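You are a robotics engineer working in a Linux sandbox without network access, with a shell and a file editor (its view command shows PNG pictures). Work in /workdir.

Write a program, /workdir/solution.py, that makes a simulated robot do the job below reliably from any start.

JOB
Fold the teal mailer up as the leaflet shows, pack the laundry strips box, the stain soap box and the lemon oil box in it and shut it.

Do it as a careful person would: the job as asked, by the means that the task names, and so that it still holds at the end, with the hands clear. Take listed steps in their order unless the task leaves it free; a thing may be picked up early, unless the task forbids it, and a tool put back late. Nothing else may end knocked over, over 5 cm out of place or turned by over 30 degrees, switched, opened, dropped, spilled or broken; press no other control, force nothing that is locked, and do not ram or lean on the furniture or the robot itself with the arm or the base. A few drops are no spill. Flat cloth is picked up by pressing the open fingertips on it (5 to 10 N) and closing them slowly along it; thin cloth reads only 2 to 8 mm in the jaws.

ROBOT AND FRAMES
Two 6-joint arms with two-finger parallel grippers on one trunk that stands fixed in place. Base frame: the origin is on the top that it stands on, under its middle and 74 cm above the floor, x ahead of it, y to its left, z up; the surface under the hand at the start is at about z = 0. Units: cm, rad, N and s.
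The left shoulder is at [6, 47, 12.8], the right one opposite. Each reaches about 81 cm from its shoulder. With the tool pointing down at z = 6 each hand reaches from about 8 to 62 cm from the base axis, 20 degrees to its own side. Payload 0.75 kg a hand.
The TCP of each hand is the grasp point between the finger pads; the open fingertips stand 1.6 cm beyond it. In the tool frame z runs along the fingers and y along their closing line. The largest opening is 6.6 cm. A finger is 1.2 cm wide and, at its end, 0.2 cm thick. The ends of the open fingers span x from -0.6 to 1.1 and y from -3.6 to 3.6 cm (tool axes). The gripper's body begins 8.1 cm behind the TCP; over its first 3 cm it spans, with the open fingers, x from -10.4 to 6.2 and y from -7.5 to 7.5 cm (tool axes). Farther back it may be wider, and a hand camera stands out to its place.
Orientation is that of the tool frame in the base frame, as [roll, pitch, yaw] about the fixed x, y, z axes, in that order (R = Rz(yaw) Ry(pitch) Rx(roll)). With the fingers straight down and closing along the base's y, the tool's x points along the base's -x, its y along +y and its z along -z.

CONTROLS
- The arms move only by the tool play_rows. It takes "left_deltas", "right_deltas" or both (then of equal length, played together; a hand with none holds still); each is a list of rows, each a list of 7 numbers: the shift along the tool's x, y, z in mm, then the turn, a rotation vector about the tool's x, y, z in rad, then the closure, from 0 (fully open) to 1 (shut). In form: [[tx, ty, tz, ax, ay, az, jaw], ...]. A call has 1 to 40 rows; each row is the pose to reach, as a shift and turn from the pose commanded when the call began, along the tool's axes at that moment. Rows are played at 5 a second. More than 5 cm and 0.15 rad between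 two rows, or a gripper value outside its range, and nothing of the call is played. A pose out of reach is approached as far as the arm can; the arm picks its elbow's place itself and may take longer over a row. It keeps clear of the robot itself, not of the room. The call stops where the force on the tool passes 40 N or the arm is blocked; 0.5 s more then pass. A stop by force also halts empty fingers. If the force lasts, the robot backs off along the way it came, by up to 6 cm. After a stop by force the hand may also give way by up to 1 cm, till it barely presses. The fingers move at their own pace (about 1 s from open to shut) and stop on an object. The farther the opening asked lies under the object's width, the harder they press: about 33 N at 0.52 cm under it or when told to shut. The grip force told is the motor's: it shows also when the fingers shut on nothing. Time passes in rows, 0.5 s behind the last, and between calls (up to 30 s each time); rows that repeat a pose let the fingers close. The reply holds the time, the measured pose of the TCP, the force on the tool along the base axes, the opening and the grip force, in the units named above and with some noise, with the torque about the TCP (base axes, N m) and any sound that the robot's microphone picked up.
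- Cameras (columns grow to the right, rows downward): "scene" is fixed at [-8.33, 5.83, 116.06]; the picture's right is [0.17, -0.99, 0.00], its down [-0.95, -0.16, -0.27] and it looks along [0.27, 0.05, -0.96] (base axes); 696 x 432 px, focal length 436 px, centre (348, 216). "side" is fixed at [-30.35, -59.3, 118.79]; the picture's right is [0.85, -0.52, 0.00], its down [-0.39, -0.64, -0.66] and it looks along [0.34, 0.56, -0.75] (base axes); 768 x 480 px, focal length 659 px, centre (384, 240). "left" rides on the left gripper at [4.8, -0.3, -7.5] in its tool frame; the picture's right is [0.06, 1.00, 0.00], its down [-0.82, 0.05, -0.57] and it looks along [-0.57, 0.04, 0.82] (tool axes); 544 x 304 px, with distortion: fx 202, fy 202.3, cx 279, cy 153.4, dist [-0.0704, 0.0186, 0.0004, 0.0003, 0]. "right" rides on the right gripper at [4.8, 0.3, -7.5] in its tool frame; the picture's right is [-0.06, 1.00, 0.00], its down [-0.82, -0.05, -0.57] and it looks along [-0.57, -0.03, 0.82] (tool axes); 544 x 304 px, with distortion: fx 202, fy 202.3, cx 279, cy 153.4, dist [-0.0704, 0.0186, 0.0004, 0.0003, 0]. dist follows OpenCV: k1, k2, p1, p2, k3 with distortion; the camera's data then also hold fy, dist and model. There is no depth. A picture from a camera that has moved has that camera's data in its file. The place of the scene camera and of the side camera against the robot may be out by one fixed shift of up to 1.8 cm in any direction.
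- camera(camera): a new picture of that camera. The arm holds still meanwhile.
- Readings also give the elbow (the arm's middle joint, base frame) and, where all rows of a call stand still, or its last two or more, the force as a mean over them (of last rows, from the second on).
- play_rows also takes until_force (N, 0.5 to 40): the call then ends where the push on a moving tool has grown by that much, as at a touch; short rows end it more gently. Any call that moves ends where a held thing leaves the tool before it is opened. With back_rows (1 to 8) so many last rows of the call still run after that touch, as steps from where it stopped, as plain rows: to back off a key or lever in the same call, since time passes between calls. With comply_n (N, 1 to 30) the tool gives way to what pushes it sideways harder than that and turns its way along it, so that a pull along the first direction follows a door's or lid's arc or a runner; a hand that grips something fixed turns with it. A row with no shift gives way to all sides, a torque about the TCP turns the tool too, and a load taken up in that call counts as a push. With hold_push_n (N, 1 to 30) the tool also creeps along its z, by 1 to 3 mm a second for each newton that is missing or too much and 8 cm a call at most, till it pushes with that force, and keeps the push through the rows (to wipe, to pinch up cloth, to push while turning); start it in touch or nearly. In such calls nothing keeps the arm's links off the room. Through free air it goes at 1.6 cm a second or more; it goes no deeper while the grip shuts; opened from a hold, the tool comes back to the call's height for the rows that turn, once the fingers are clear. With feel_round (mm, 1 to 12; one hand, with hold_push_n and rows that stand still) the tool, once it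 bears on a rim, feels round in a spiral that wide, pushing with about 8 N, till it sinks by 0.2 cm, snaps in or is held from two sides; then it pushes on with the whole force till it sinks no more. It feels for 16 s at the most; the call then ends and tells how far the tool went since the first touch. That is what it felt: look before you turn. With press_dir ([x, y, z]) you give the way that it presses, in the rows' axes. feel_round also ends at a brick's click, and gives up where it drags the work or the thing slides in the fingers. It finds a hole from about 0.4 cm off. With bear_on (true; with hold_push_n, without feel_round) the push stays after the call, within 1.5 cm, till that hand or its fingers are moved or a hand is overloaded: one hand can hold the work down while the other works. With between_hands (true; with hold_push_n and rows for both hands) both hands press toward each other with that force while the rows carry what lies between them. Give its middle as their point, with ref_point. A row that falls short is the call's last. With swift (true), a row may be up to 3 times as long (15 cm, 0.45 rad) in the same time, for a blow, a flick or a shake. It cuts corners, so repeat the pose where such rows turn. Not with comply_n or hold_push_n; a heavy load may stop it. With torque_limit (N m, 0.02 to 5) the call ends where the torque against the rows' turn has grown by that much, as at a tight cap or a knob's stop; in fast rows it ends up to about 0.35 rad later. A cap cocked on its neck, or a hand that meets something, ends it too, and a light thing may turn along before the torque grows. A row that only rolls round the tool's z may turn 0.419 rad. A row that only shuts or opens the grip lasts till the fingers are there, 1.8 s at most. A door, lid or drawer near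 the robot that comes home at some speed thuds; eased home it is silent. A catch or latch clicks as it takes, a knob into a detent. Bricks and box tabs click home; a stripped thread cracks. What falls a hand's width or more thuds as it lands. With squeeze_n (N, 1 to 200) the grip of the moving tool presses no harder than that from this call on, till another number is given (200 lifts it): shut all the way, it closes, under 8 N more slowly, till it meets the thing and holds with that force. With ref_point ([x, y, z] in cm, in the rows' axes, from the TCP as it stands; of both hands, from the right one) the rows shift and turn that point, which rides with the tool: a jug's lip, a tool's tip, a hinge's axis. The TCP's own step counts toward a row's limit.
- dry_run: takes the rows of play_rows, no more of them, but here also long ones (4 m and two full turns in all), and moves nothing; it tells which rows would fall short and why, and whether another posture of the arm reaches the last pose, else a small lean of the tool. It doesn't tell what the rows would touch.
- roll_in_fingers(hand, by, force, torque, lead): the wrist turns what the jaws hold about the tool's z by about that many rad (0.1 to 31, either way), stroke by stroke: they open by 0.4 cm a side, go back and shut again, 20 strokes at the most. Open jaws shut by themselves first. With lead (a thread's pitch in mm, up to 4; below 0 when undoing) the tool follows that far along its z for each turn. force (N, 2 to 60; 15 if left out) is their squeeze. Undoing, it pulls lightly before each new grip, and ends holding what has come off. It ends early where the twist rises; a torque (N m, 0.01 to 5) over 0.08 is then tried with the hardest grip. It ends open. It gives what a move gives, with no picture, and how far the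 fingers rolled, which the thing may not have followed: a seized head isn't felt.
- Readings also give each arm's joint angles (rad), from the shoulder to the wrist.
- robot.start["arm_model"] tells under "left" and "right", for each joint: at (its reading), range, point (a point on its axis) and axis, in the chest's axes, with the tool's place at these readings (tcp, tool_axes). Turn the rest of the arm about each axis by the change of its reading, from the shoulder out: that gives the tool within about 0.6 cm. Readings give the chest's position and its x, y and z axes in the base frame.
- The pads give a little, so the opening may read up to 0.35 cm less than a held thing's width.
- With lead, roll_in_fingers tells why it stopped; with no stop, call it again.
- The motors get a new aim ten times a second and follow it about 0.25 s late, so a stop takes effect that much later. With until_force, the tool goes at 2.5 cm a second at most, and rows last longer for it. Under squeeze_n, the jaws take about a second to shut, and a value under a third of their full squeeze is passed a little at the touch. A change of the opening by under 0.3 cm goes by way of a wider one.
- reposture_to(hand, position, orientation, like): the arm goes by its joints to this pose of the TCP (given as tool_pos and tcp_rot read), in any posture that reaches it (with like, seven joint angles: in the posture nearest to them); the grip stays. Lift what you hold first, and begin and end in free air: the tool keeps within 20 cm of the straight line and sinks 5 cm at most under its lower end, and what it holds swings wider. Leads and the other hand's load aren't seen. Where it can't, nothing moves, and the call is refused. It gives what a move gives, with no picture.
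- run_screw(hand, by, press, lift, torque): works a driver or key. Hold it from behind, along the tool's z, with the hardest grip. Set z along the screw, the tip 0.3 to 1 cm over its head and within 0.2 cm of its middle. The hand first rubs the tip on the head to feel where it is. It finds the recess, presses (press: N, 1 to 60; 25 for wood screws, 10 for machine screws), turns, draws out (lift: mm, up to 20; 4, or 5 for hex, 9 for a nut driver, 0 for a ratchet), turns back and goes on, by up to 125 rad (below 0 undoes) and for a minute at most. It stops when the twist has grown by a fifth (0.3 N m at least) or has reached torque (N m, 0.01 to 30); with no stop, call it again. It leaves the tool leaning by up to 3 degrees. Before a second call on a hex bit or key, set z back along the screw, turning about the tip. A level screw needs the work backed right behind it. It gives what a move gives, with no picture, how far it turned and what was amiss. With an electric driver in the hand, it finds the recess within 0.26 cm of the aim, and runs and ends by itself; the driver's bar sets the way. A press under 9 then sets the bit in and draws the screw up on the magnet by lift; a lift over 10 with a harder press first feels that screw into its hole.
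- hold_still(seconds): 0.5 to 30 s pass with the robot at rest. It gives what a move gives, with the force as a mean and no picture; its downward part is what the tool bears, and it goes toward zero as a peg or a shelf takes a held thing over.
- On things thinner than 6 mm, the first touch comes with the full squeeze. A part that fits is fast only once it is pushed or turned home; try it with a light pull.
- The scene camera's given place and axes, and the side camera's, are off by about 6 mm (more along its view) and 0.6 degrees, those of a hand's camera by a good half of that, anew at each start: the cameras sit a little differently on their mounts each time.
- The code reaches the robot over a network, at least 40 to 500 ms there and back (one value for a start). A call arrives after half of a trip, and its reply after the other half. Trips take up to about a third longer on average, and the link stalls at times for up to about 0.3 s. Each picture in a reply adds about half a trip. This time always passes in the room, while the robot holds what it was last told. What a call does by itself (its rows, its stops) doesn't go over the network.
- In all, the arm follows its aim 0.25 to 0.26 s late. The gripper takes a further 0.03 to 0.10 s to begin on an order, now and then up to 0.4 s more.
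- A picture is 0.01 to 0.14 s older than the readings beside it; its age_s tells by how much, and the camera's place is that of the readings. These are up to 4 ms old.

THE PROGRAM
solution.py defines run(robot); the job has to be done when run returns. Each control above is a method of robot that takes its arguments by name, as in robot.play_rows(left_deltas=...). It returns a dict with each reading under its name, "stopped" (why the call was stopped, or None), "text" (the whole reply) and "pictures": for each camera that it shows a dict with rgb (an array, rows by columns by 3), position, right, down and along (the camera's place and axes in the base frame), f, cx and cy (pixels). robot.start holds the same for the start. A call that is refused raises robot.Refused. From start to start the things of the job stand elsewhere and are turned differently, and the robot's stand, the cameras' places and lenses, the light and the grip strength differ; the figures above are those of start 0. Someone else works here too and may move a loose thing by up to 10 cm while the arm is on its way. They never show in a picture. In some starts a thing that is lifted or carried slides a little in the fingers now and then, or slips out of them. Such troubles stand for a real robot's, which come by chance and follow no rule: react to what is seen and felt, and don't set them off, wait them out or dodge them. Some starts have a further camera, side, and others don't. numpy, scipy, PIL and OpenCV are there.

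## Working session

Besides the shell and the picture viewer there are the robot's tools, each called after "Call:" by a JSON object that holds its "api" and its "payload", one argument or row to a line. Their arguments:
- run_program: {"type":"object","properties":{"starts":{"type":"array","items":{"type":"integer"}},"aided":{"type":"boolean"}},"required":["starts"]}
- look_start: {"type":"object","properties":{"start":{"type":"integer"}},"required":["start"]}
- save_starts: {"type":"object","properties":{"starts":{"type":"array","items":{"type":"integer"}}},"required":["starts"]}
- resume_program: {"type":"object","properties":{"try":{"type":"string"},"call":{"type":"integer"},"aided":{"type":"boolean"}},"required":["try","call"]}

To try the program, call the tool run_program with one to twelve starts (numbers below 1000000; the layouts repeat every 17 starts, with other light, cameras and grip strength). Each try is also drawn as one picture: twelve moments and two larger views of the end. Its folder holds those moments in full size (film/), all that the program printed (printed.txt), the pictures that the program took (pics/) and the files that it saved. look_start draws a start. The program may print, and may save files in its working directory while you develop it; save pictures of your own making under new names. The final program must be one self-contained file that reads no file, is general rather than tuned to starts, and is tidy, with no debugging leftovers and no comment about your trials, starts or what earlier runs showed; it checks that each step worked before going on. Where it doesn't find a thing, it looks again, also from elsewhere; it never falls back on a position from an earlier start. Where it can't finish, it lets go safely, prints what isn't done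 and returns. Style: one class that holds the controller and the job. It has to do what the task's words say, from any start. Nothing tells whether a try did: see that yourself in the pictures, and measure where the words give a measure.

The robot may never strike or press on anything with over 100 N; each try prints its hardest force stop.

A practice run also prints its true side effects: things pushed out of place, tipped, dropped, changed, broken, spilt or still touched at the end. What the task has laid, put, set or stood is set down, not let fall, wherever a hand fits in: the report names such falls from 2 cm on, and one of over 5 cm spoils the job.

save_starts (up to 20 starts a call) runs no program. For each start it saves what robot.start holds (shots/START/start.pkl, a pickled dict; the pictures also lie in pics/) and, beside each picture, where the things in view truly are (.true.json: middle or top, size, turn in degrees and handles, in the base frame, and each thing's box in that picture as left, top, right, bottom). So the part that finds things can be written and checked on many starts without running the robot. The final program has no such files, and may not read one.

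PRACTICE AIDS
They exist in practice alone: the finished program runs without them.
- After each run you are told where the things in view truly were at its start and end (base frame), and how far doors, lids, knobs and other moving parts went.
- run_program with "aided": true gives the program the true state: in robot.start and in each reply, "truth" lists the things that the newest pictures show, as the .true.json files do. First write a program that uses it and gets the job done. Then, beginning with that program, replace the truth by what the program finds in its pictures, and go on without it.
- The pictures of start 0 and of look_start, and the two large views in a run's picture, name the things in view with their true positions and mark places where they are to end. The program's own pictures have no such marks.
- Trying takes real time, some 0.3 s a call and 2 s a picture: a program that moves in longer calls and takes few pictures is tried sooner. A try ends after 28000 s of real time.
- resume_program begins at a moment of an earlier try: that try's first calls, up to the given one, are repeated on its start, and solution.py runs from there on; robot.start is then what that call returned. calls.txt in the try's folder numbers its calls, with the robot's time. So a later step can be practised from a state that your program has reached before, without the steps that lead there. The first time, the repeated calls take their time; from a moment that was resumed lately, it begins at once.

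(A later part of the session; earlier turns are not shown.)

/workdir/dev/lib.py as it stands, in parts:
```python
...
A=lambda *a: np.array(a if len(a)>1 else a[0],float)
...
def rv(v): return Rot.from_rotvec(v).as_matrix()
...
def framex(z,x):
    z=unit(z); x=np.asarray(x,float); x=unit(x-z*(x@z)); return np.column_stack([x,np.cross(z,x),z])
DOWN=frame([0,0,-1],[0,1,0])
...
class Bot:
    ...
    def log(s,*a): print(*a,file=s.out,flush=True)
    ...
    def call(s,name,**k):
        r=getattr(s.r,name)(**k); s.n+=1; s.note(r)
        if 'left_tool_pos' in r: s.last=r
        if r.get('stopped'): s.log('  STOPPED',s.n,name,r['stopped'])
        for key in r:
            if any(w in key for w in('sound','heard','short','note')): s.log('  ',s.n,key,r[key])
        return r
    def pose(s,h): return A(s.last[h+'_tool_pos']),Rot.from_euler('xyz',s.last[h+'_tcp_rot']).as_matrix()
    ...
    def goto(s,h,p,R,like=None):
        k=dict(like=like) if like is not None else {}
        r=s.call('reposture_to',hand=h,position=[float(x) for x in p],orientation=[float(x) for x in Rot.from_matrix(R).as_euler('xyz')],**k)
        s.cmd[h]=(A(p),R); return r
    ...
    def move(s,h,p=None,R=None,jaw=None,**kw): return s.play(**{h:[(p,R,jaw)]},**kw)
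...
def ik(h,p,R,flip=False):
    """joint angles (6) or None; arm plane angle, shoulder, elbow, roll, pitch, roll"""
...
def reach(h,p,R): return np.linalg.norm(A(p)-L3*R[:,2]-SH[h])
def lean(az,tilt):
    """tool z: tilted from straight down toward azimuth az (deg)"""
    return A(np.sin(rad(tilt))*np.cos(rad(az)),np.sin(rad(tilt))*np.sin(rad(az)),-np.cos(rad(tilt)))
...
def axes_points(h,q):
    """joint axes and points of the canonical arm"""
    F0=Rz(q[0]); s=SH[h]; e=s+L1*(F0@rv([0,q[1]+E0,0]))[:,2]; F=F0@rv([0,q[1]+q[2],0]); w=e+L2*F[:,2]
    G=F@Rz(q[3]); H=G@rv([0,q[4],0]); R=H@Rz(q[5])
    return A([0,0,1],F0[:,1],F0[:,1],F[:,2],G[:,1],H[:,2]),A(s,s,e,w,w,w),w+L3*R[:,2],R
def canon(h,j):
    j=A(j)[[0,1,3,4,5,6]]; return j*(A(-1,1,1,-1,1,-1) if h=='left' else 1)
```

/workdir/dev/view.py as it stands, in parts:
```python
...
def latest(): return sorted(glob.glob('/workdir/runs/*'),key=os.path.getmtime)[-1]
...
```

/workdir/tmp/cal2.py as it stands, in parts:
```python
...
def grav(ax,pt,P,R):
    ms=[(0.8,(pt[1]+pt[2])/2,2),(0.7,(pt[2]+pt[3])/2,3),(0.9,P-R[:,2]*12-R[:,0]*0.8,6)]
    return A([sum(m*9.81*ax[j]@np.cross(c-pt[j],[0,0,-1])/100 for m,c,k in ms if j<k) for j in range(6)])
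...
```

```bash
cd /workdir; cat > tmp/cal3.py <<'E'
import sys; sys.path.insert(0,'dev')
from vis import *
exec(open('tmp/cal2.py').read().split("for h in")[0].split("from vis import *")[1])
for h in('left','right'):
    rows=[d for d in D if d[0]==h and d[4]>80]; M=[];Y=[];JJ=[];G=[];Q=[]
    for cam,p,l,x,n,e,obs in rows:
        q=canon(h,l[h+'_joint angles']); ax,pt,P,R=axes_points(h,q)
        P0=A(l[h+'_tool_pos']); dP=p['position']+x[:3]+rv(x[3:])@(P0-p['position'])-P0
        J=np.vstack([np.cross(ax,P-pt).T,ax.T*20]); g=grav(ax,pt,P,R)
        C=np.zeros((6,6)); C[:3,:3]=R; C[3:,3:]=R*20; C[:3,3:]=np.cross(R.T,P0-p['position']).T
        M.append(np.hstack([J*0.03,C*A(.3,.3,.5,.006,.006,.006)])); Y.append(np.r_[dP,x[3:]*20]); JJ.append(J); G.append(g); Q.append(q)
    M=np.vstack(M);Y=np.concatenate(Y); w=np.linalg.solve(M.T@M/0.01+np.eye(M.shape[1]),M.T@Y/0.01); r=(Y-M@w).reshape(-1,6)
    for i in np.argsort([q[0] for q in Q]):
        print(h[0],'res',r[i,:3],'dq',np.round(deg(np.linalg.solve(JJ[i],r[i])),1),'q',np.round(Q[i],1),'g',np.round(G[i][3:],1))
E
python3 tmp/cal3.py
```

```text
l res [0.19 0.36 0.03] dq [ 0.5 -0.6  0.8 -0.2 -0.3  0.8] q [-1.3  0.2  1.9 -0.   1.1 -1.7] g [-0.  0. -0.]
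l res [-0.12  0.02 -0.06] dq [-0.2 -0.4  0.8  0.2 -0.7 -0.1] q [-1.3  0.5  1.2  0.4  1.7 -1.2] g [-0.3 -0.2  0. ]
l res [ 0.21 -0.11  0.05] dq [ 0.3  0.5 -0.8 -0.   0.6 -0. ] q [-1.3  0.4  1.5  0.1  1.6 -1.3] g [-0.1 -0.3  0. ]
l res [ 0.03 -0.12 -0.05] dq [-0.1  0.4 -0.3  0.1  0.1 -0.2] q [-1.2 -0.2  2.2  0.4  1.2 -0.6] g [-0.2 -0.   0. ]
l res [ 0.17  0.01 -0.12] dq [ 0.4  0.3  0.  -0.  -0.3  0.4] q [-1.2 -0.3  2.3  0.1  1.2 -0.8] g [-0.1  0.   0. ]
l res [ 0.03 -0.14 -0.12] dq [-0.2  0.4 -0.1  0.2 -0.2 -0.3] q [-1.2 -0.2  2.1  0.3  1.4 -0.7] g [-0.3 -0.1  0. ]
l res [ 0.03 -0.03 -0.02] dq [-0.   0.2 -0.2  0.1  0.2 -0. ] q [-1.2  0.2  1.6 -0.1  1.4 -1.5] g [-0.  -0.1  0. ]
l res [ 0.15  0.14 -0.08] dq [ 0.3 -0.1  0.3  0.1 -0.2  0.3] q [-1.1  0.1  1.7  0.1  1.6  1.2] g [-0.  -0.2 -0. ]
l res [ 0.06 -0.31  0.14] dq [-0.1  0.8 -1.5 -0.   0.9 -0.1] q [-1.1  0.5  1.1  0.1  2.  -0.7] g [-0.1 -0.3  0. ]
l res [-0.12  0.45  0.1 ] dq [ 0.1 -1.2  1.6  0.2 -1.  -0.5] q [-1.1  0.2  1.7  0.1  1.1  1.7] g [-0.   0.1  0. ]
l res [-0.05  0.23 -0.07] dq [ 0.2 -0.6  0.9 -0.2 -0.6  0.4] q [-1.   0.1  1.6 -0.   1.5 -0.4] g [-0.  0.  0.]
l res [-0.05  0.24  0.01] dq [ 0.3 -0.9  1.3 -0.4 -1.1  0.8] q [-1.   0.4  1.4  0.1  1.3 -0.4] g [-0.1  0.   0. ]
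l res [ 0.06  0.13 -0.12] dq [ 0.3 -0.1  0.3 -0.2 -0.4  0.6] q [-0.9 -0.   2.1 -0.   1.1 -0.1] g [-0.  0.  0.]
l res [-0.04  0.1   0.01] dq [ 0.1 -0.2  0.3 -0.2 -0.1  0.3] q [-0.9  0.2  1.7 -0.2  1.4 -0.4] g [ 0.1 -0.  -0. ]
l res [-0.04 -0.1  -0.06] dq [-0.3  0.2 -0.2  0.4 -0.  -0.8] q [-0.8 -0.1  2.3 -0.6  0.6 -0.5] g [ 0.1  0.2 -0. ]
l res [ 0.1  -0.25 -0.03] dq [-0.3  0.7 -0.4 -0.   0.  -0.4] q [-0.7 -0.5  2.1  0.   1.5  0.1] g [-0.   0.1  0. ]
l res [ 0.11 -0.14 -0.03] dq [-0.1  0.6 -0.8  0.1  0.5 -0.6] q [-0.5  0.3  1.8 -0.7  1.3 -2.3] g [ 0.3 -0.3  0. ]
l res [ 0.15 -0.4   0.23] dq [-0.6  0.7 -1.4  0.3  0.9 -0.6] q [-0.4  0.2  1.5 -0.1  1.7  1.3] g [ 0.1 -0.2 -0. ]
l res [ 0.17 -0.4   0.21] dq [-0.6  0.3 -0.8 -0.1  0.2 -0.8] q [-0.1  0.2  1.9 -0.8  1.4 -2. ] g [ 0.4 -0.3  0. ]
r res [-0.24  0.13  0.04] dq [ 0.4 -0.3  0.4 -0.2 -0.5  0.4] q [0.9 0.6 1.2 0.7 1.3 0.9] g [-0.4  0.   0. ]
r res [-0.09  0.1   0.1 ] dq [ 0.2  0.2 -0.6 -0.1  0.6  0.3] q [1.  0.6 1.1 0.2 1.3 0.4] g [-0.1  0.2  0. ]
r res [ 0.09 -0.34  0.08] dq [-0.4 -0.4  0.7  0.5  0.2 -0.9] q [1.  0.6 1.3 0.6 0.8 0.4] g [-0.3  0.2  0. ]
r res [0.05 0.12 0.08] dq [-0.   0.3 -0.6  0.   0.6  0. ] q [ 1.1  0.3  1.6  0.1  0.9 -0.5] g [-0.1  0.3 -0. ]
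r res [-0.02  0.12  0.06] dq [ 0.1  0.3 -0.8 -0.1  0.6  0.2] q [1.1 0.6 1.1 0.1 0.9 0.7] g [0.  0.3 0. ]
r res [-0.19 -0.11 -0.13] dq [ 0.2 -0.9  2.   0.3 -1.5 -0.6] q [1.1 0.7 1.  0.7 1.  1.5] g [-0.3  0.2  0. ]
r res [0.03 0.15 0.06] dq [ 0.   0.5 -0.9  0.   0.7 -0.1] q [ 1.2  0.3  1.4 -0.1  1.2 -0.2] g [ 0.1  0.2 -0. ]
r res [0.   0.24 0.07] dq [ 0.1  1.1 -2.1  0.   1.4  0.6] q [1.2 0.8 0.9 0.  1.5 1.3] g [ 0.1 -0.  -0. ]
r res [-0.11  0.14 -0.01] dq [ 0.1  0.3 -0.4  0.1  0.2  0.2] q [ 1.2  0.6  1.2 -0.1  1.3 -1.4] g [-0.   0.1 -0. ]
r res [0.02 0.05 0.04] dq [-0.1  0.1 -0.2  0.3  0.1 -0.7] q [ 1.3  0.7  1.1 -0.3  0.9 -2.2] g [ 0.1  0.2 -0. ]
r res [-0.1  -0.3  -0.08] dq [ 0.  -0.6  1.  -0.3 -0.6  0.5] q [ 1.3  0.1  1.8 -0.3  0.6 -0.8] g [ 0.1  0.4 -0. ]
r res [0.01 0.13 0.  ] dq [ 0.   0.3 -0.5  0.1  0.2  0.1] q [ 1.3  0.6  1.2 -0.1  1.2 -0.3] g [ 0.   0.1 -0. ]
r res [ 0.01  0.08 -0.19] dq [ 0.1  0.1  0.1 -0.2 -0.4  0.2] q [1.3 0.6 0.9 0.2 1.5 0.8] g [-0.1  0.2  0. ]
r res [ 0.06  0.06 -0.02] dq [-0.   0.1 -0.2 -0.1  0.   0.1] q [1.3 0.5 1.5 0.1 0.8 1.7] g [0.  0.3 0. ]
r res [-0.03  0.24 -0.03] dq [ 0.2  0.6 -0.8 -0.4  0.5  0.6] q [ 1.3  0.3  1.5 -0.1  0.8  0.8] g [0.1 0.4 0. ]
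r res [ 0.15 -0.21  0.1 ] dq [-0.2 -0.7  1.1  0.1 -0.6 -0.3] q [ 1.4  0.8  0.9 -0.4  1.4 -0.5] g [ 0.2  0.1 -0. ]
r res [-0.02  0.06 -0.11] dq [ 0.   0.1  0.1 -0.  -0.2  0.2] q [ 1.4  0.6  0.9 -0.2  1.7 -0.7] g [ 0.1 -0.  -0. ]
r res [-0.14  0.1  -0.13] dq [ 0.3  0.5 -0.3 -0.5  0.5  0.1] q [ 1.4  0.6  1.2 -0.9  1.2 -1.7] g [ 0.5 -0.   0. ]
r res [ 0.22 -0.31  0.15] dq [-0.3 -1.1  1.7  0.2 -0.9 -0.4] q [ 1.5  0.8  0.9 -0.6  1.3  0.2] g [ 0.4  0.2 -0. ]
r res [ 0.17  0.25 -0.04] dq [-0.1  1.1 -2.  -0.   1.  -0.3] q [ 1.5  0.7  0.8 -0.4  1.4  0.9] g [ 0.3  0.2 -0. ]
r res [ 0.15 -0.28  0.11] dq [-0.4 -0.7  0.9  0.3 -0.7 -0.4] q [ 1.5  0.5  1.5 -0.9  0.8 -0.4] g [ 0.3  0.1 -0.1]
```

```bash
cd /workdir; cat > dev/exp.py <<'E'
from lib import *
def go(b):
    rng=np.random.default_rng(2); D=[]
    for h in('left','right'):
        if h=='right': b.goto('left',A(30,36,25),DOWN)
        n=0
        for it in range(3000):
            if n>=12: break
            p=A(rng.uniform(14,42),rng.uniform(-15,36),rng.uniform(9,20))
            z=lean(rng.uniform(0,360),rng.uniform(0,60)); R=framex(z,A(*rng.normal(size=2),0))
            q=ik(h,p,R)
            if q is None or reach(h,p,R)>58 or abs(q[5])>2.3 or abs(q[3])>1.5 or q[4]>2.0 or q[4]<0.3: continue
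            if (p-20*z)[0]<10 or (p-20*z)[0]>45 or (h=='left' and p[1]<0): continue
            try:
                b.move(h,b.cmd[h][0]+A(0,0,max(0,16-b.cmd[h][0][2])))
                b.goto(h,p+A(0,0,6),R)
            except Exception as e: continue
            n+=1; rec=lambda tag: D.append((h,tag,ik(h,*b.cmd[h]),canon(h,b.last[h+'_joint angles']),b.cmd[h],b.pose(h),A(b.last[h+'_force']),A(b.last[h+'_wrist_torque'])))
            rec('goto')
            for k in range(7):
                s=rng.choice([0.5,2,3]); 
                b.move(h,p+rng.uniform(-s,s,3)*A(1,1,0.7),R@rv(rng.normal(size=3)*0.02*s),step=rng.choice([0.5,2])); rec('move')
            b.call('hold_still',seconds=2); rec('wait')
    pickle.dump(D,open('servo.pkl','wb'))
E
```

```text
(no output)
```

Call:
{"api": "resume_program", "payload": {
  "try": "005_start2",
  "call": 7
}}

```text
start 2: the program ran to its end; ended at 381 s after 241 calls; force stops 0; side effects: none; picture: runs/010_start2/film.png
truly, at the start (base frame, cm): teal mailer middle [10.8, 20.3, 0.2], turned -111.0 degrees; laundry strips box middle [27.7, -22.1, 1.7], turned -76.0 degrees; teal mailer inside top [11.2, 20.2, 0.3], turned -111.0 degrees; stain soap box middle [18.9, -24.3, 1.8], turned -76.0 degrees; lemon oil box middle [10.7, -26.4, 1.8], turned -76.0 degrees; teal mailer tuck flap middle [38.0, 9.8, 0.2], turned to -0.0 degrees (shut 90.0, open 0.0); teal mailer lid middle [29.2, 13.2, 0.2], turned to -0.0 degrees (shut 90.0, open 0.0); teal mailer right lid wing middle [25.0, 2.1, 0.2], turned to 0.0 degrees (shut 90.0, open 0.0); teal mailer left lid wing middle [33.6, 24.2, 0.2], turned to 0.0 degrees (shut 90.0, open 0.0); teal mailer back wall middle [20.1, 16.7, 0.2], turned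 to -0.0 degrees (shut 90.0, open 0.0); small black board middle [19.2, -24.3, 0.5], turned -76.0 degrees; teal mailer right back ear middle [15.3, 4.8, 0.2], turned to 0.0 degrees (shut 90.0, open 0.0); teal mailer left back ear middle [24.6, 28.8, 0.2], turned to 0.0 degrees (shut 90.0, open 0.0); teal mailer right outer wall middle [5.8, 7.4, 0.2], turned to 0.0 degrees (shut 90.0, open 0.0); teal mailer left outer wall middle [15.9, 33.3, 0.2], turned to 0.0 degrees (shut 90.0, open 0.0); teal mailer right wall top middle [4.4, 3.8, 0.2], turned to 0.0 degrees (shut 90.0, open 0.0)
truly, at the end (base frame, cm): teal mailer middle [24.2, 15.4, 0.2], turned -104.0 degrees; laundry strips box middle [27.7, -22.1, 1.7], turned -76.0 degrees; teal mailer inside top [24.6, 15.3, 0.3], turned -104.0 degrees; stain soap box middle [18.9, -24.3, 1.8], turned -76.0 degrees; lemon oil box middle [10.7, -26.4, 1.8], turned -76.0 degrees; teal mailer right inner wall middle [18.8, -5.5, 0.2], turned to 0.0 degrees (shut 90.0, open 0.0); teal mailer right wall top middle [19.7, -1.8, 0.2], turned to 0.0 degrees (shut 90.0, open 0.0); teal mailer right outer wall middle [20.7, 1.9, 0.2], turned to 0.0 degrees (shut 90.0, open 0.0); small black board middle [19.2, -24.3, 0.5], turned -76.0 degrees; teal mailer right front ear middle [11.4, 5.4, 0.2], turned to 0.0 degrees (shut 90.0, open 0.0); teal mailer right back ear middle [30.5, 0.5, 0.2], turned to 0.1 degrees (shut 90.0, open 0.0); teal mailer left inner wall middle [29.6, 36.3, 0.2], turned to 0.0 degrees (shut 90.0, open 0.0); teal mailer left wall top middle [28.6, 32.6, 0.2], turned to 0.0 degrees (shut 90.0, open 0.0); teal mailer left outer wall middle [27.6, 28.9, 0.2], turned to -0.0 degrees (shut 90.0, open 0.0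); teal mailer right lid wing middle [40.4, -1.0, 0.2], turned to 0.1 degrees (shut 90.0, open 0.0); teal mailer left back ear middle [36.9, 25.4, 0.2], turned to 0.1 degrees (shut 90.0, open 0.0)
truly, parts that move: teal mailer tuck flap turns from 90 (shut) to 0 (open) degrees: -0 at the start, -0 to -0 on the way, 0 at the end; teal mailer lid turns from 90 (shut) to 0 (open) degrees: -0 at the start, -0 to -0 on the way, 0 at the end; teal mailer right lid wing turns from 90 (shut) to 0 (open) degrees: 0 at the start, 0 to 0.1 on the way, 0.1 at the end; teal mailer left lid wing turns from 90 (shut) to 0 (open) degrees: 0 at the start, 0 to 0.2 on the way, 0.2 at the end; teal mailer back wall turns from 90 (shut) to 0 (open) degrees: -0 at the start, -0 to -0 on the way, -0 at the end; teal mailer right back ear turns from 90 (shut) to 0 (open) degrees: 0 at the start, 0 to 0.1 on the way, 0.1 at the end; teal mailer left back ear turns from 90 (shut) to 0 (open) degrees: 0 at the start, 0 to 0.1 on the way, 0.1 at the end; teal mailer right outer wall turns from 90 (shut) to 0 (open) degrees: 0 at the start, 0 to 0 on the way, 0 at the end
```

```bash
cd /workdir; cat > tmp/sv.py <<'E'
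import sys; sys.path.insert(0,'dev')
from lib import *
from view import latest
d=latest(); print(d,open(d+'/log.txt').read()); D=pickle.load(open(d+'/servo.pkl','rb'))
def grav(q,h):
    ax,pt,P,R=axes_points(h,q)
    ms=[(0.8,(pt[1]+pt[2])/2,2),(0.7,(pt[2]+pt[3])/2,3),(0.9,P-R[:,2]*12-R[:,0]*0.8,6)]
    return A([sum(m*9.81*ax[j]@np.cross(c-pt[j],[0,0,-1])/100 for m,c,k in ms if j<k) for j in range(6)])
img=np.full((600,1500,3),255,np.uint8)
for hi,h in enumerate(('left','right')):
    S=[x for x in D if x[0]==h]
    for j in range(6):
        X=[];Y=[]
        for a,b in zip(S,S[1:]):
            if b[1]=='move' and b[2] is not None:
                dq=b[3][j]-a[3][j]; e=b[3][j]-b[2][j]; g=grav(b[2],h)[j]
                cv2.circle(img,(int(j*250+125+np.clip(deg(dq)*20,-120,120)),int(hi*300+150-deg(e)*80)),2,(int(np.clip(abs(g)*30,0,255)),0,200),-1)
                if abs(dq)>0.008: X.append([1,np.sign(dq),g,np.sign(dq)*abs(g)]); Y.append(e)
        X=A(X);Y=deg(Y); w=np.linalg.solve(X.T@X+0.01*np.eye(4),X.T@Y); print(h,j,len(Y),w,'rms',np.std(Y-X@w).round(3))
        cv2.line(img,(j*250,hi*300+150),(j*250+240,hi*300+150),(0,0,0)); cv2.line(img,(j*250+125,hi*300),(j*250+125,hi*300+290),(0,0,0))
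    print('wait',deg(np.abs([b[3]-a[3] for a,b in zip(S,S[1:]) if b[1]=='wait'])).mean(0))
cv2.imwrite('tmp/a.png',img)
E
python3 tmp/sv.py
```

```text
/workdir/runs/010_start2 
left 0 66 [ 0.02 -0.15  0.    0.  ] rms 0.133
left 1 67 [ 0.13 -0.12  0.12 -0.1 ] rms 0.146
left 2 76 [-0.13  0.08  0.19 -0.17] rms 0.204
left 3 63 [-0.   -0.19  0.68 -0.27] rms 0.133
left 4 75 [-0.08 -0.34  0.44  0.46] rms 0.187
left 5 76 [ 0.07 -0.16  1.74 -1.86] rms 0.183
wait [0.   0.06 0.13 0.09 0.06 0.02]
right 0 59 [ 0.02 -0.13  0.    0.  ] rms 0.134
right 1 52 [ 0.36 -0.25  0.11 -0.08] rms 0.129
right 2 71 [ 0.02 -0.5   0.12  0.  ] rms 0.274
right 3 71 [ 0.   -0.2   0.54 -0.21] rms 0.144
right 4 72 [-0.03 -0.26  0.29 -0.09] rms 0.241
right 5 70 [-0.01 -0.17  1.07 -0.59] rms 0.194
wait [0.02 0.07 0.14 0.07 0.06 0.03]
```

View /workdir/tmp/a.png

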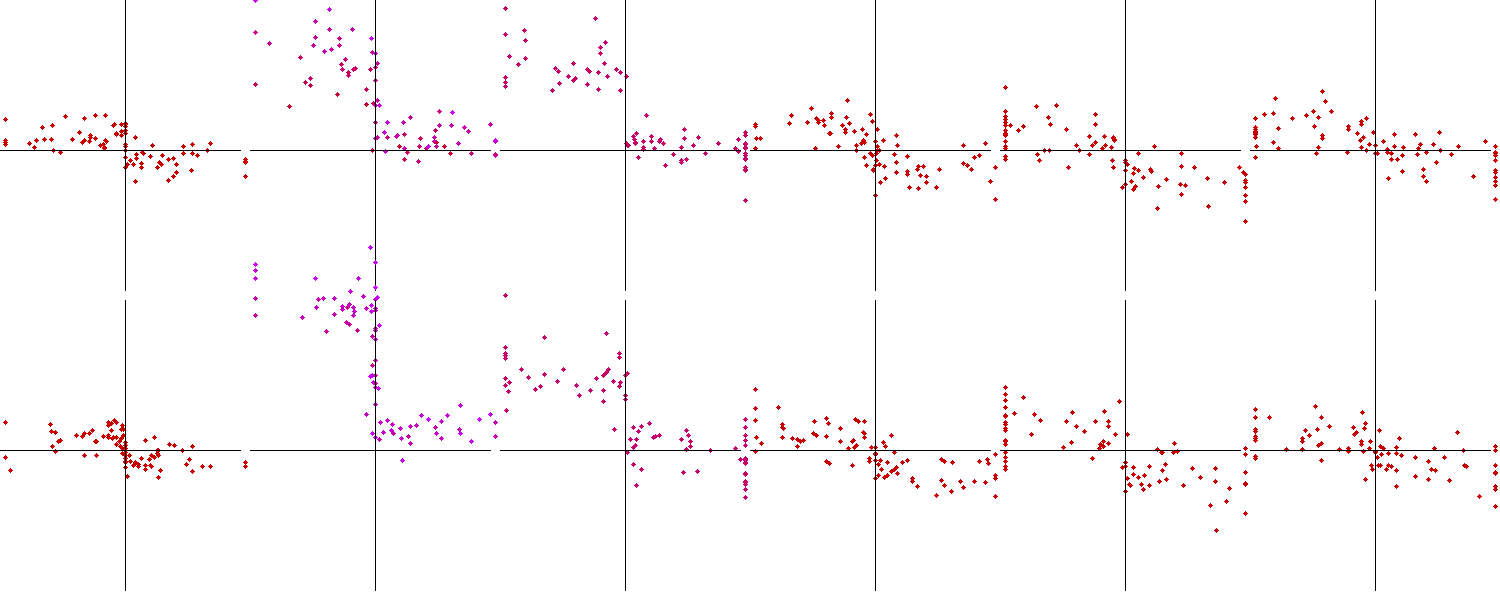

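```bash
cd /workdir; cat > tmp/sv2.py <<'E'
exec(open('tmp/sv.py').read().split("img=")[0])
S=D
for j in range(6):
    X=[];Y=[];X2=[];Y2=[]
    for a,b in zip(S,S[1:]):
        if b[2] is None or b[1]=='goto': continue
        h=b[0]; q=b[3]; ax,pt,P,R=axes_points(h,q); tau=np.cross(ax,(P-pt)/100)@b[6]+ax@b[7]; g=grav(q,h)[j]
        X.append([1,deg(q[j]-b[2][j]),g]); Y.append(tau[j])
        dq=q[j]-a[3][j]
        if b[1]=='move' and abs(dq)>0.008: X2.append([np.sign(dq),g,np.sign(dq)*abs(g)]); Y2.append(deg(q[j]-b[2][j]))
    X=A(X);Y=A(Y); w=np.linalg.lstsq(X,Y,rcond=None)[0]
    X2=A(X2);Y2=A(Y2); w2=np.linalg.solve(X2.T@X2+0.1*np.eye(3),X2.T@Y2)
    print(j,'tau',np.round(w,3),'rms',np.std(Y-X@w).round(3),np.std(Y).round(3),'err',np.round(w2,3),np.std(Y2-X2@w2).round(3),'g range',X[:,2].min().round(2),X[:,2].max().round(2))
E
python3 tmp/sv2.py
```

```text
/workdir/runs/010_start2 
0 tau [-0.03  0.36  0.  ] rms 0.322 0.329 err [-0.14  0.    0.  ] 0.133 g range 0.0 0.0
1 tau [ 0.09 -0.05  0.01] rms 0.424 0.426 err [-0.11  0.15 -0.1 ] 0.151 g range 1.45 8.61
2 tau [ 0.84  1.9  -0.51] rms 0.603 1.19 err [-0.13  0.14 -0.11] 0.246 g range 3.0 4.01
3 tau [0.   0.02 0.09] rms 0.118 0.12 err [-0.2   0.57 -0.22] 0.14 g range -0.36 0.5
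4 tau [-0.15 -0.9   0.03] rms 0.758 0.819 err [-0.29  0.48  0.21] 0.22 g range -0.43 0.35
5 tau [ 0.    0.02 -0.03] rms 0.022 0.022 err [-0.17  0.72 -0.52] 0.196 g range -0.06 0.03
```

```bash
cd /workdir; ls; ls runs dev tmp; cat dev/lib.py
```

```text
dev
pics
runs
shots
solution.py
start0
tmp
dev:
__pycache__
exp.py
lib.py
view.py
vis.py

runs:
002_start0
003_start5
004_start5
005_start2
006_start2
007_start2
008_start2
009_start2
010_start2

tmp:
a.png
b.png
c.png
cal.pkl
cal.py
cal2.py
cal3.py
f.py
geo.py
m0.png
m1.png
m2.png
outline.py
ref.npz
sv.py
sv2.py
v.png
import numpy as np, pickle, os, cv2
from scipy.spatial.transform import Rotation as Rot
np.set_printoptions(precision=2,suppress=True,linewidth=160)
A=lambda *a: np.array(a if len(a)>1 else a[0],float)
unit=lambda v: np.asarray(v,float)/np.linalg.norm(v)
rad=np.radians; deg=np.degrees
def rv(v): return Rot.from_rotvec(v).as_matrix()
def lg(R): return Rot.from_matrix(R).as_rotvec()
def Rz(a): return rv([0,0,a])
def frame(z,y):
    z=unit(z); y=np.asarray(y,float); y=unit(y-z*(y@z)); return np.column_stack([np.cross(y,z),y,z])
def framex(z,x):
    z=unit(z); x=np.asarray(x,float); x=unit(x-z*(x@z)); return np.column_stack([x,np.cross(z,x),z])
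DOWN=frame([0,0,-1],[0,1,0])
SHORT={'right inner wall':'Ri','right wall top':'Rt','right outer wall':'Ro','left inner wall':'Li','left wall top':'Lt','left outer wall':'Lo','front wall':'F','back wall':'B','lid':'Lid','tuck flap':'Tk','right front ear':'eRF','left front ear':'eLF','right back ear':'eRB','left back ear':'eLB','right lid wing':'wR','left lid wing':'wL'}
class Bot:
    def __init__(s,robot):
        s.r=robot; s.last=robot.start; s.T={}; s.n=0; s.out=open('log.txt','w'); s.k=0; s.shots=[]
        s.cmd={}; s.jaw={}
        s.note(robot.start)
        for h in('left','right'):
            if h+'_tool_pos' not in s.last: s.last=s.call('hold_still',seconds=0.5)
            s.cmd[h]=s.pose(h); s.jaw[h]=float(np.clip(1-s.last[h+'_grip_width']/6.6,0,1))
            if s.jaw[h]<0.03: s.jaw[h]=0
            if s.jaw[h]>0.9: s.jaw[h]=1
    def log(s,*a): print(*a,file=s.out,flush=True)
    def note(s,r):
        for t in r.get('truth') or []: s.T[t['name']]=t
        s.cur={t['name']:t for t in r.get('truth') or []} or getattr(s,'cur',{})
    def call(s,name,**k):
        r=getattr(s.r,name)(**k); s.n+=1; s.note(r)
        if 'left_tool_pos' in r: s.last=r
        if r.get('stopped'): s.log('  STOPPED',s.n,name,r['stopped'])
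        for key in r:
            if any(w in key for w in('sound','heard','short','note')): s.log('  ',s.n,key,r[key])
        return r
    def pose(s,h): return A(s.last[h+'_tool_pos']),Rot.from_euler('xyz',s.last[h+'_tcp_rot']).as_matrix()
    def tip(s,h,off=(0,0,1.6)):
        p,R=s.pose(h); return p+R@A(off)
    def goto(s,h,p,R,like=None):
        k=dict(like=like) if like is not None else {}
        r=s.call('reposture_to',hand=h,position=[float(x) for x in p],orientation=[float(x) for x in Rot.from_matrix(R).as_euler('xyz')],**k)
        s.cmd[h]=(A(p),R); return r
    def play(s,step=2.0,turn=0.12,**kw):
        """left/right: list of waypoints (p,R,jaw) same count; interpolated together"""
        W={h:kw.pop(h) for h in('left','right') if kw.get(h) is not None}
        kw.pop('left',None);kw.pop('right',None)
        N=max(len(w) for w in W.values())
        rows={h:[] for h in W}; prev={h:(*s.cmd[h],s.jaw[h]) for h in W}
        for i in range(N):
            nx={}
            for h in W:
                w=W[h][min(i,len(W[h])-1)]
                nx[h]=(prev[h][0] if w[0] is None else A(w[0]),prev[h][1] if w[1] is None else w[1],prev[h][2] if len(w)<3 or w[2] is None else w[2])
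            n=max(1,int(np.ceil(max(max(np.linalg.norm(nx[h][0]-prev[h][0])/step,np.linalg.norm(lg(prev[h][1].T@nx[h][1]))/turn) for h in W)-1e-6)))
            for h in W:
                a,b=prev[h],nx[h]; d=lg(a[1].T@b[1])
                for j in range(1,n+1): rows[h].append((a[0]+(b[0]-a[0])*j/n,a[1]@rv(d*j/n),a[2]+(b[2]-a[2])*j/n))
            prev=nx
        M=len(next(iter(rows.values())))
        for i in range(0,M,40):
            k={}
            for h in W:
                p0,R0=s.cmd[h]
                k[h+'_deltas']=[[float(x) for x in(*(R0.T@(p-p0)*10),*lg(R0.T@R),np.clip(j,0,1))] for p,R,j in rows[h][i:i+40]]
            r=s.call('play_rows',**k,**kw)
            for h in W:
                p,R,j=rows[h][i:i+40][-1]; s.cmd[h]=(p,R); s.jaw[h]=j
            if r.get('stopped'):
                for h in W: s.cmd[h]=s.pose(h)
                break
        return r
    def move(s,h,p=None,R=None,jaw=None,**kw): return s.play(**{h:[(p,R,jaw)]},**kw)
    def grip(s,h,jaw,**kw): return s.play(**{h:[(None,None,jaw)]*2},**kw)
    def st(s,h,tag=''):
        p,R=s.pose(h); c,C=s.cmd[h]
        s.log(f'{s.n} {tag} {h[0]} p',p,'err',p-c,'rerr',deg(lg(R@C.T)),'F',A(s.last[h+'_force']),'w',s.last[h+'_grip_width'])
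    def pic(s,c):
        r=s.call('camera',camera=c); return r['pictures'][c]
    def look(s,tag='',cams=('scene',)):
        T={}
        for c in cams:
            p=s.pic(c); T.update(s.cur); s.shots.append((tag,c,p,dict(s.cur),dict((k,v) for k,v in s.last.items() if k not in('pictures','truth','text'))))
        m=T.get('teal mailer')
        s.log(s.n,tag,'M',(m['centre'],m['yaw'],m['tilt']) if m else None,' '.join(f"{v}={T['teal mailer '+k]['now']:.0f}" for k,v in SHORT.items() if 'teal mailer '+k in T))
    def mail(s):
        m=s.T['teal mailer']; return A(*m['centre'][:2],0),Rz(rad(m['yaw']))
    def save(s):
        pickle.dump(s.shots,open('shots.pkl','wb'))
        pickle.dump((s.cmd,s.jaw,s.n),open('state.pkl','wb'))
SH={'left':A(6,47,12.8),'right':A(6,-47,12.8)}
L1,L2,L3,E0=30.585,30.0,20.0,0.196
def ik(h,p,R,flip=False):
    """joint angles (6) or None; arm plane angle, shoulder, elbow, roll, pitch, roll"""
    w=A(p)-L3*R[:,2]-SH[h]; psi=np.arctan2(w[1],w[0]); r=np.hypot(w[0],w[1]); d=np.hypot(r,w[2])
    c=(d*d-L1*L1-L2*L2)/(2*L1*L2)
    if abs(c)>1: return None
    e=np.arccos(c); a=np.arctan2(r,w[2])-np.arctan2(L2*np.sin(e),L1+L2*c)
    j1=a-E0; j3=e+E0
    F=Rz(psi)@rv([0,j1+j3,0]); Q=F.T@R
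    j4,j5,j6=Rot.from_matrix(Q).as_euler('ZYZ')
    if flip: j4,j5,j6=j4+np.pi,-j5,j6+np.pi
    wrap=lambda x:(x+np.pi)%(2*np.pi)-np.pi
    return A(psi,j1,j3,wrap(j4),j5,wrap(j6))
def reach(h,p,R): return np.linalg.norm(A(p)-L3*R[:,2]-SH[h])
def lean(az,tilt):
    """tool z: tilted from straight down toward azimuth az (deg)"""
    return A(np.sin(rad(tilt))*np.cos(rad(az)),np.sin(rad(tilt))*np.sin(rad(az)),-np.cos(rad(tilt)))
def _servo(s,h,p,R=None,n=3,tol=0.12,**kw):
    R=s.cmd[h][1] if R is None else R
    s.move(h,p,R,**kw)
    for i in range(n):
        e=A(p)-s.pose(h)[0]
        if np.linalg.norm(e)<tol: break
        s.move(h,s.cmd[h][0]+e)
Bot.servo=_servo
def _touch(s,h,f=6,d=4,dirn=(0,0,-1)):
    return s.move(h,s.cmd[h][0]+d*A(dirn),step=0.3,until_force=f)
Bot.touch=_touch
def _press(s,h,f=10,n=6,bear=True):
    R=s.cmd[h][1]
    r=s.play(**{h:[(None,None)]*n},hold_push_n=f,press_dir=[float(x) for x in R.T@A(0,0,-1)],**(dict(bear_on=True) if bear else {}))
    s.cmd[h]=(s.pose(h)[0],R); return r
Bot.press=_press
def proj(p,X):
    d=np.atleast_2d(X)-p['position']; z=d@p['along']; x=d@p['right']/z; y=d@p['down']/z
    if 'dist' in p:
        k1,k2,p1,p2,_=p['dist']; r=x*x+y*y; g=1+k1*r+k2*r*r; x,y=x*g+2*p1*x*y+p2*(r+2*x*x),y*g+p1*(r+2*y*y)+2*p2*x*y
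    return np.stack([p['cx']+p['f']*x,p['cy']+p.get('fy',p['f'])*y],-1)
def true_pose(T):
    """mailer pose refined from part centres"""
    m=T['teal mailer']; P=[];Q=[]
    for n,uv in{'teal mailer':(0,0),'teal mailer lid':(0,19.74),'teal mailer tuck flap':(0,29.17),'teal mailer back wall':(0,9.96),'teal mailer right outer wall':(13.88,0),'teal mailer left outer wall':(-13.88,0),'teal mailer right inner wall':(21.61,0),'teal mailer left inner wall':(-21.61,0),'teal mailer right lid wing':(11.87,19.8),'teal mailer left lid wing':(-11.87,19.8),'teal mailer right back ear':(12.87,9.8),'teal mailer left back ear':(-12.87,9.8)}.items():
        if n in T: P.append(complex(*uv)); Q.append(complex(*T[n]['centre'][:2]))
    P=np.array(P);Q=np.array(Q); a=np.angle(((Q-Q.mean())*np.conj(P-P.mean())).sum()); c=Q.mean()-P.mean()*np.exp(1j*a)
    return A(c.real,c.imag,0),a
def axes_points(h,q):
    """joint axes and points of the canonical arm"""
    F0=Rz(q[0]); s=SH[h]; e=s+L1*(F0@rv([0,q[1]+E0,0]))[:,2]; F=F0@rv([0,q[1]+q[2],0]); w=e+L2*F[:,2]
    G=F@Rz(q[3]); H=G@rv([0,q[4],0]); R=H@Rz(q[5])
    return A([0,0,1],F0[:,1],F0[:,1],F[:,2],G[:,1],H[:,2]),A(s,s,e,w,w,w),w+L3*R[:,2],R
def canon(h,j):
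    j=A(j)[[0,1,3,4,5,6]]; return j*(A(-1,1,1,-1,1,-1) if h=='left' else 1)
```

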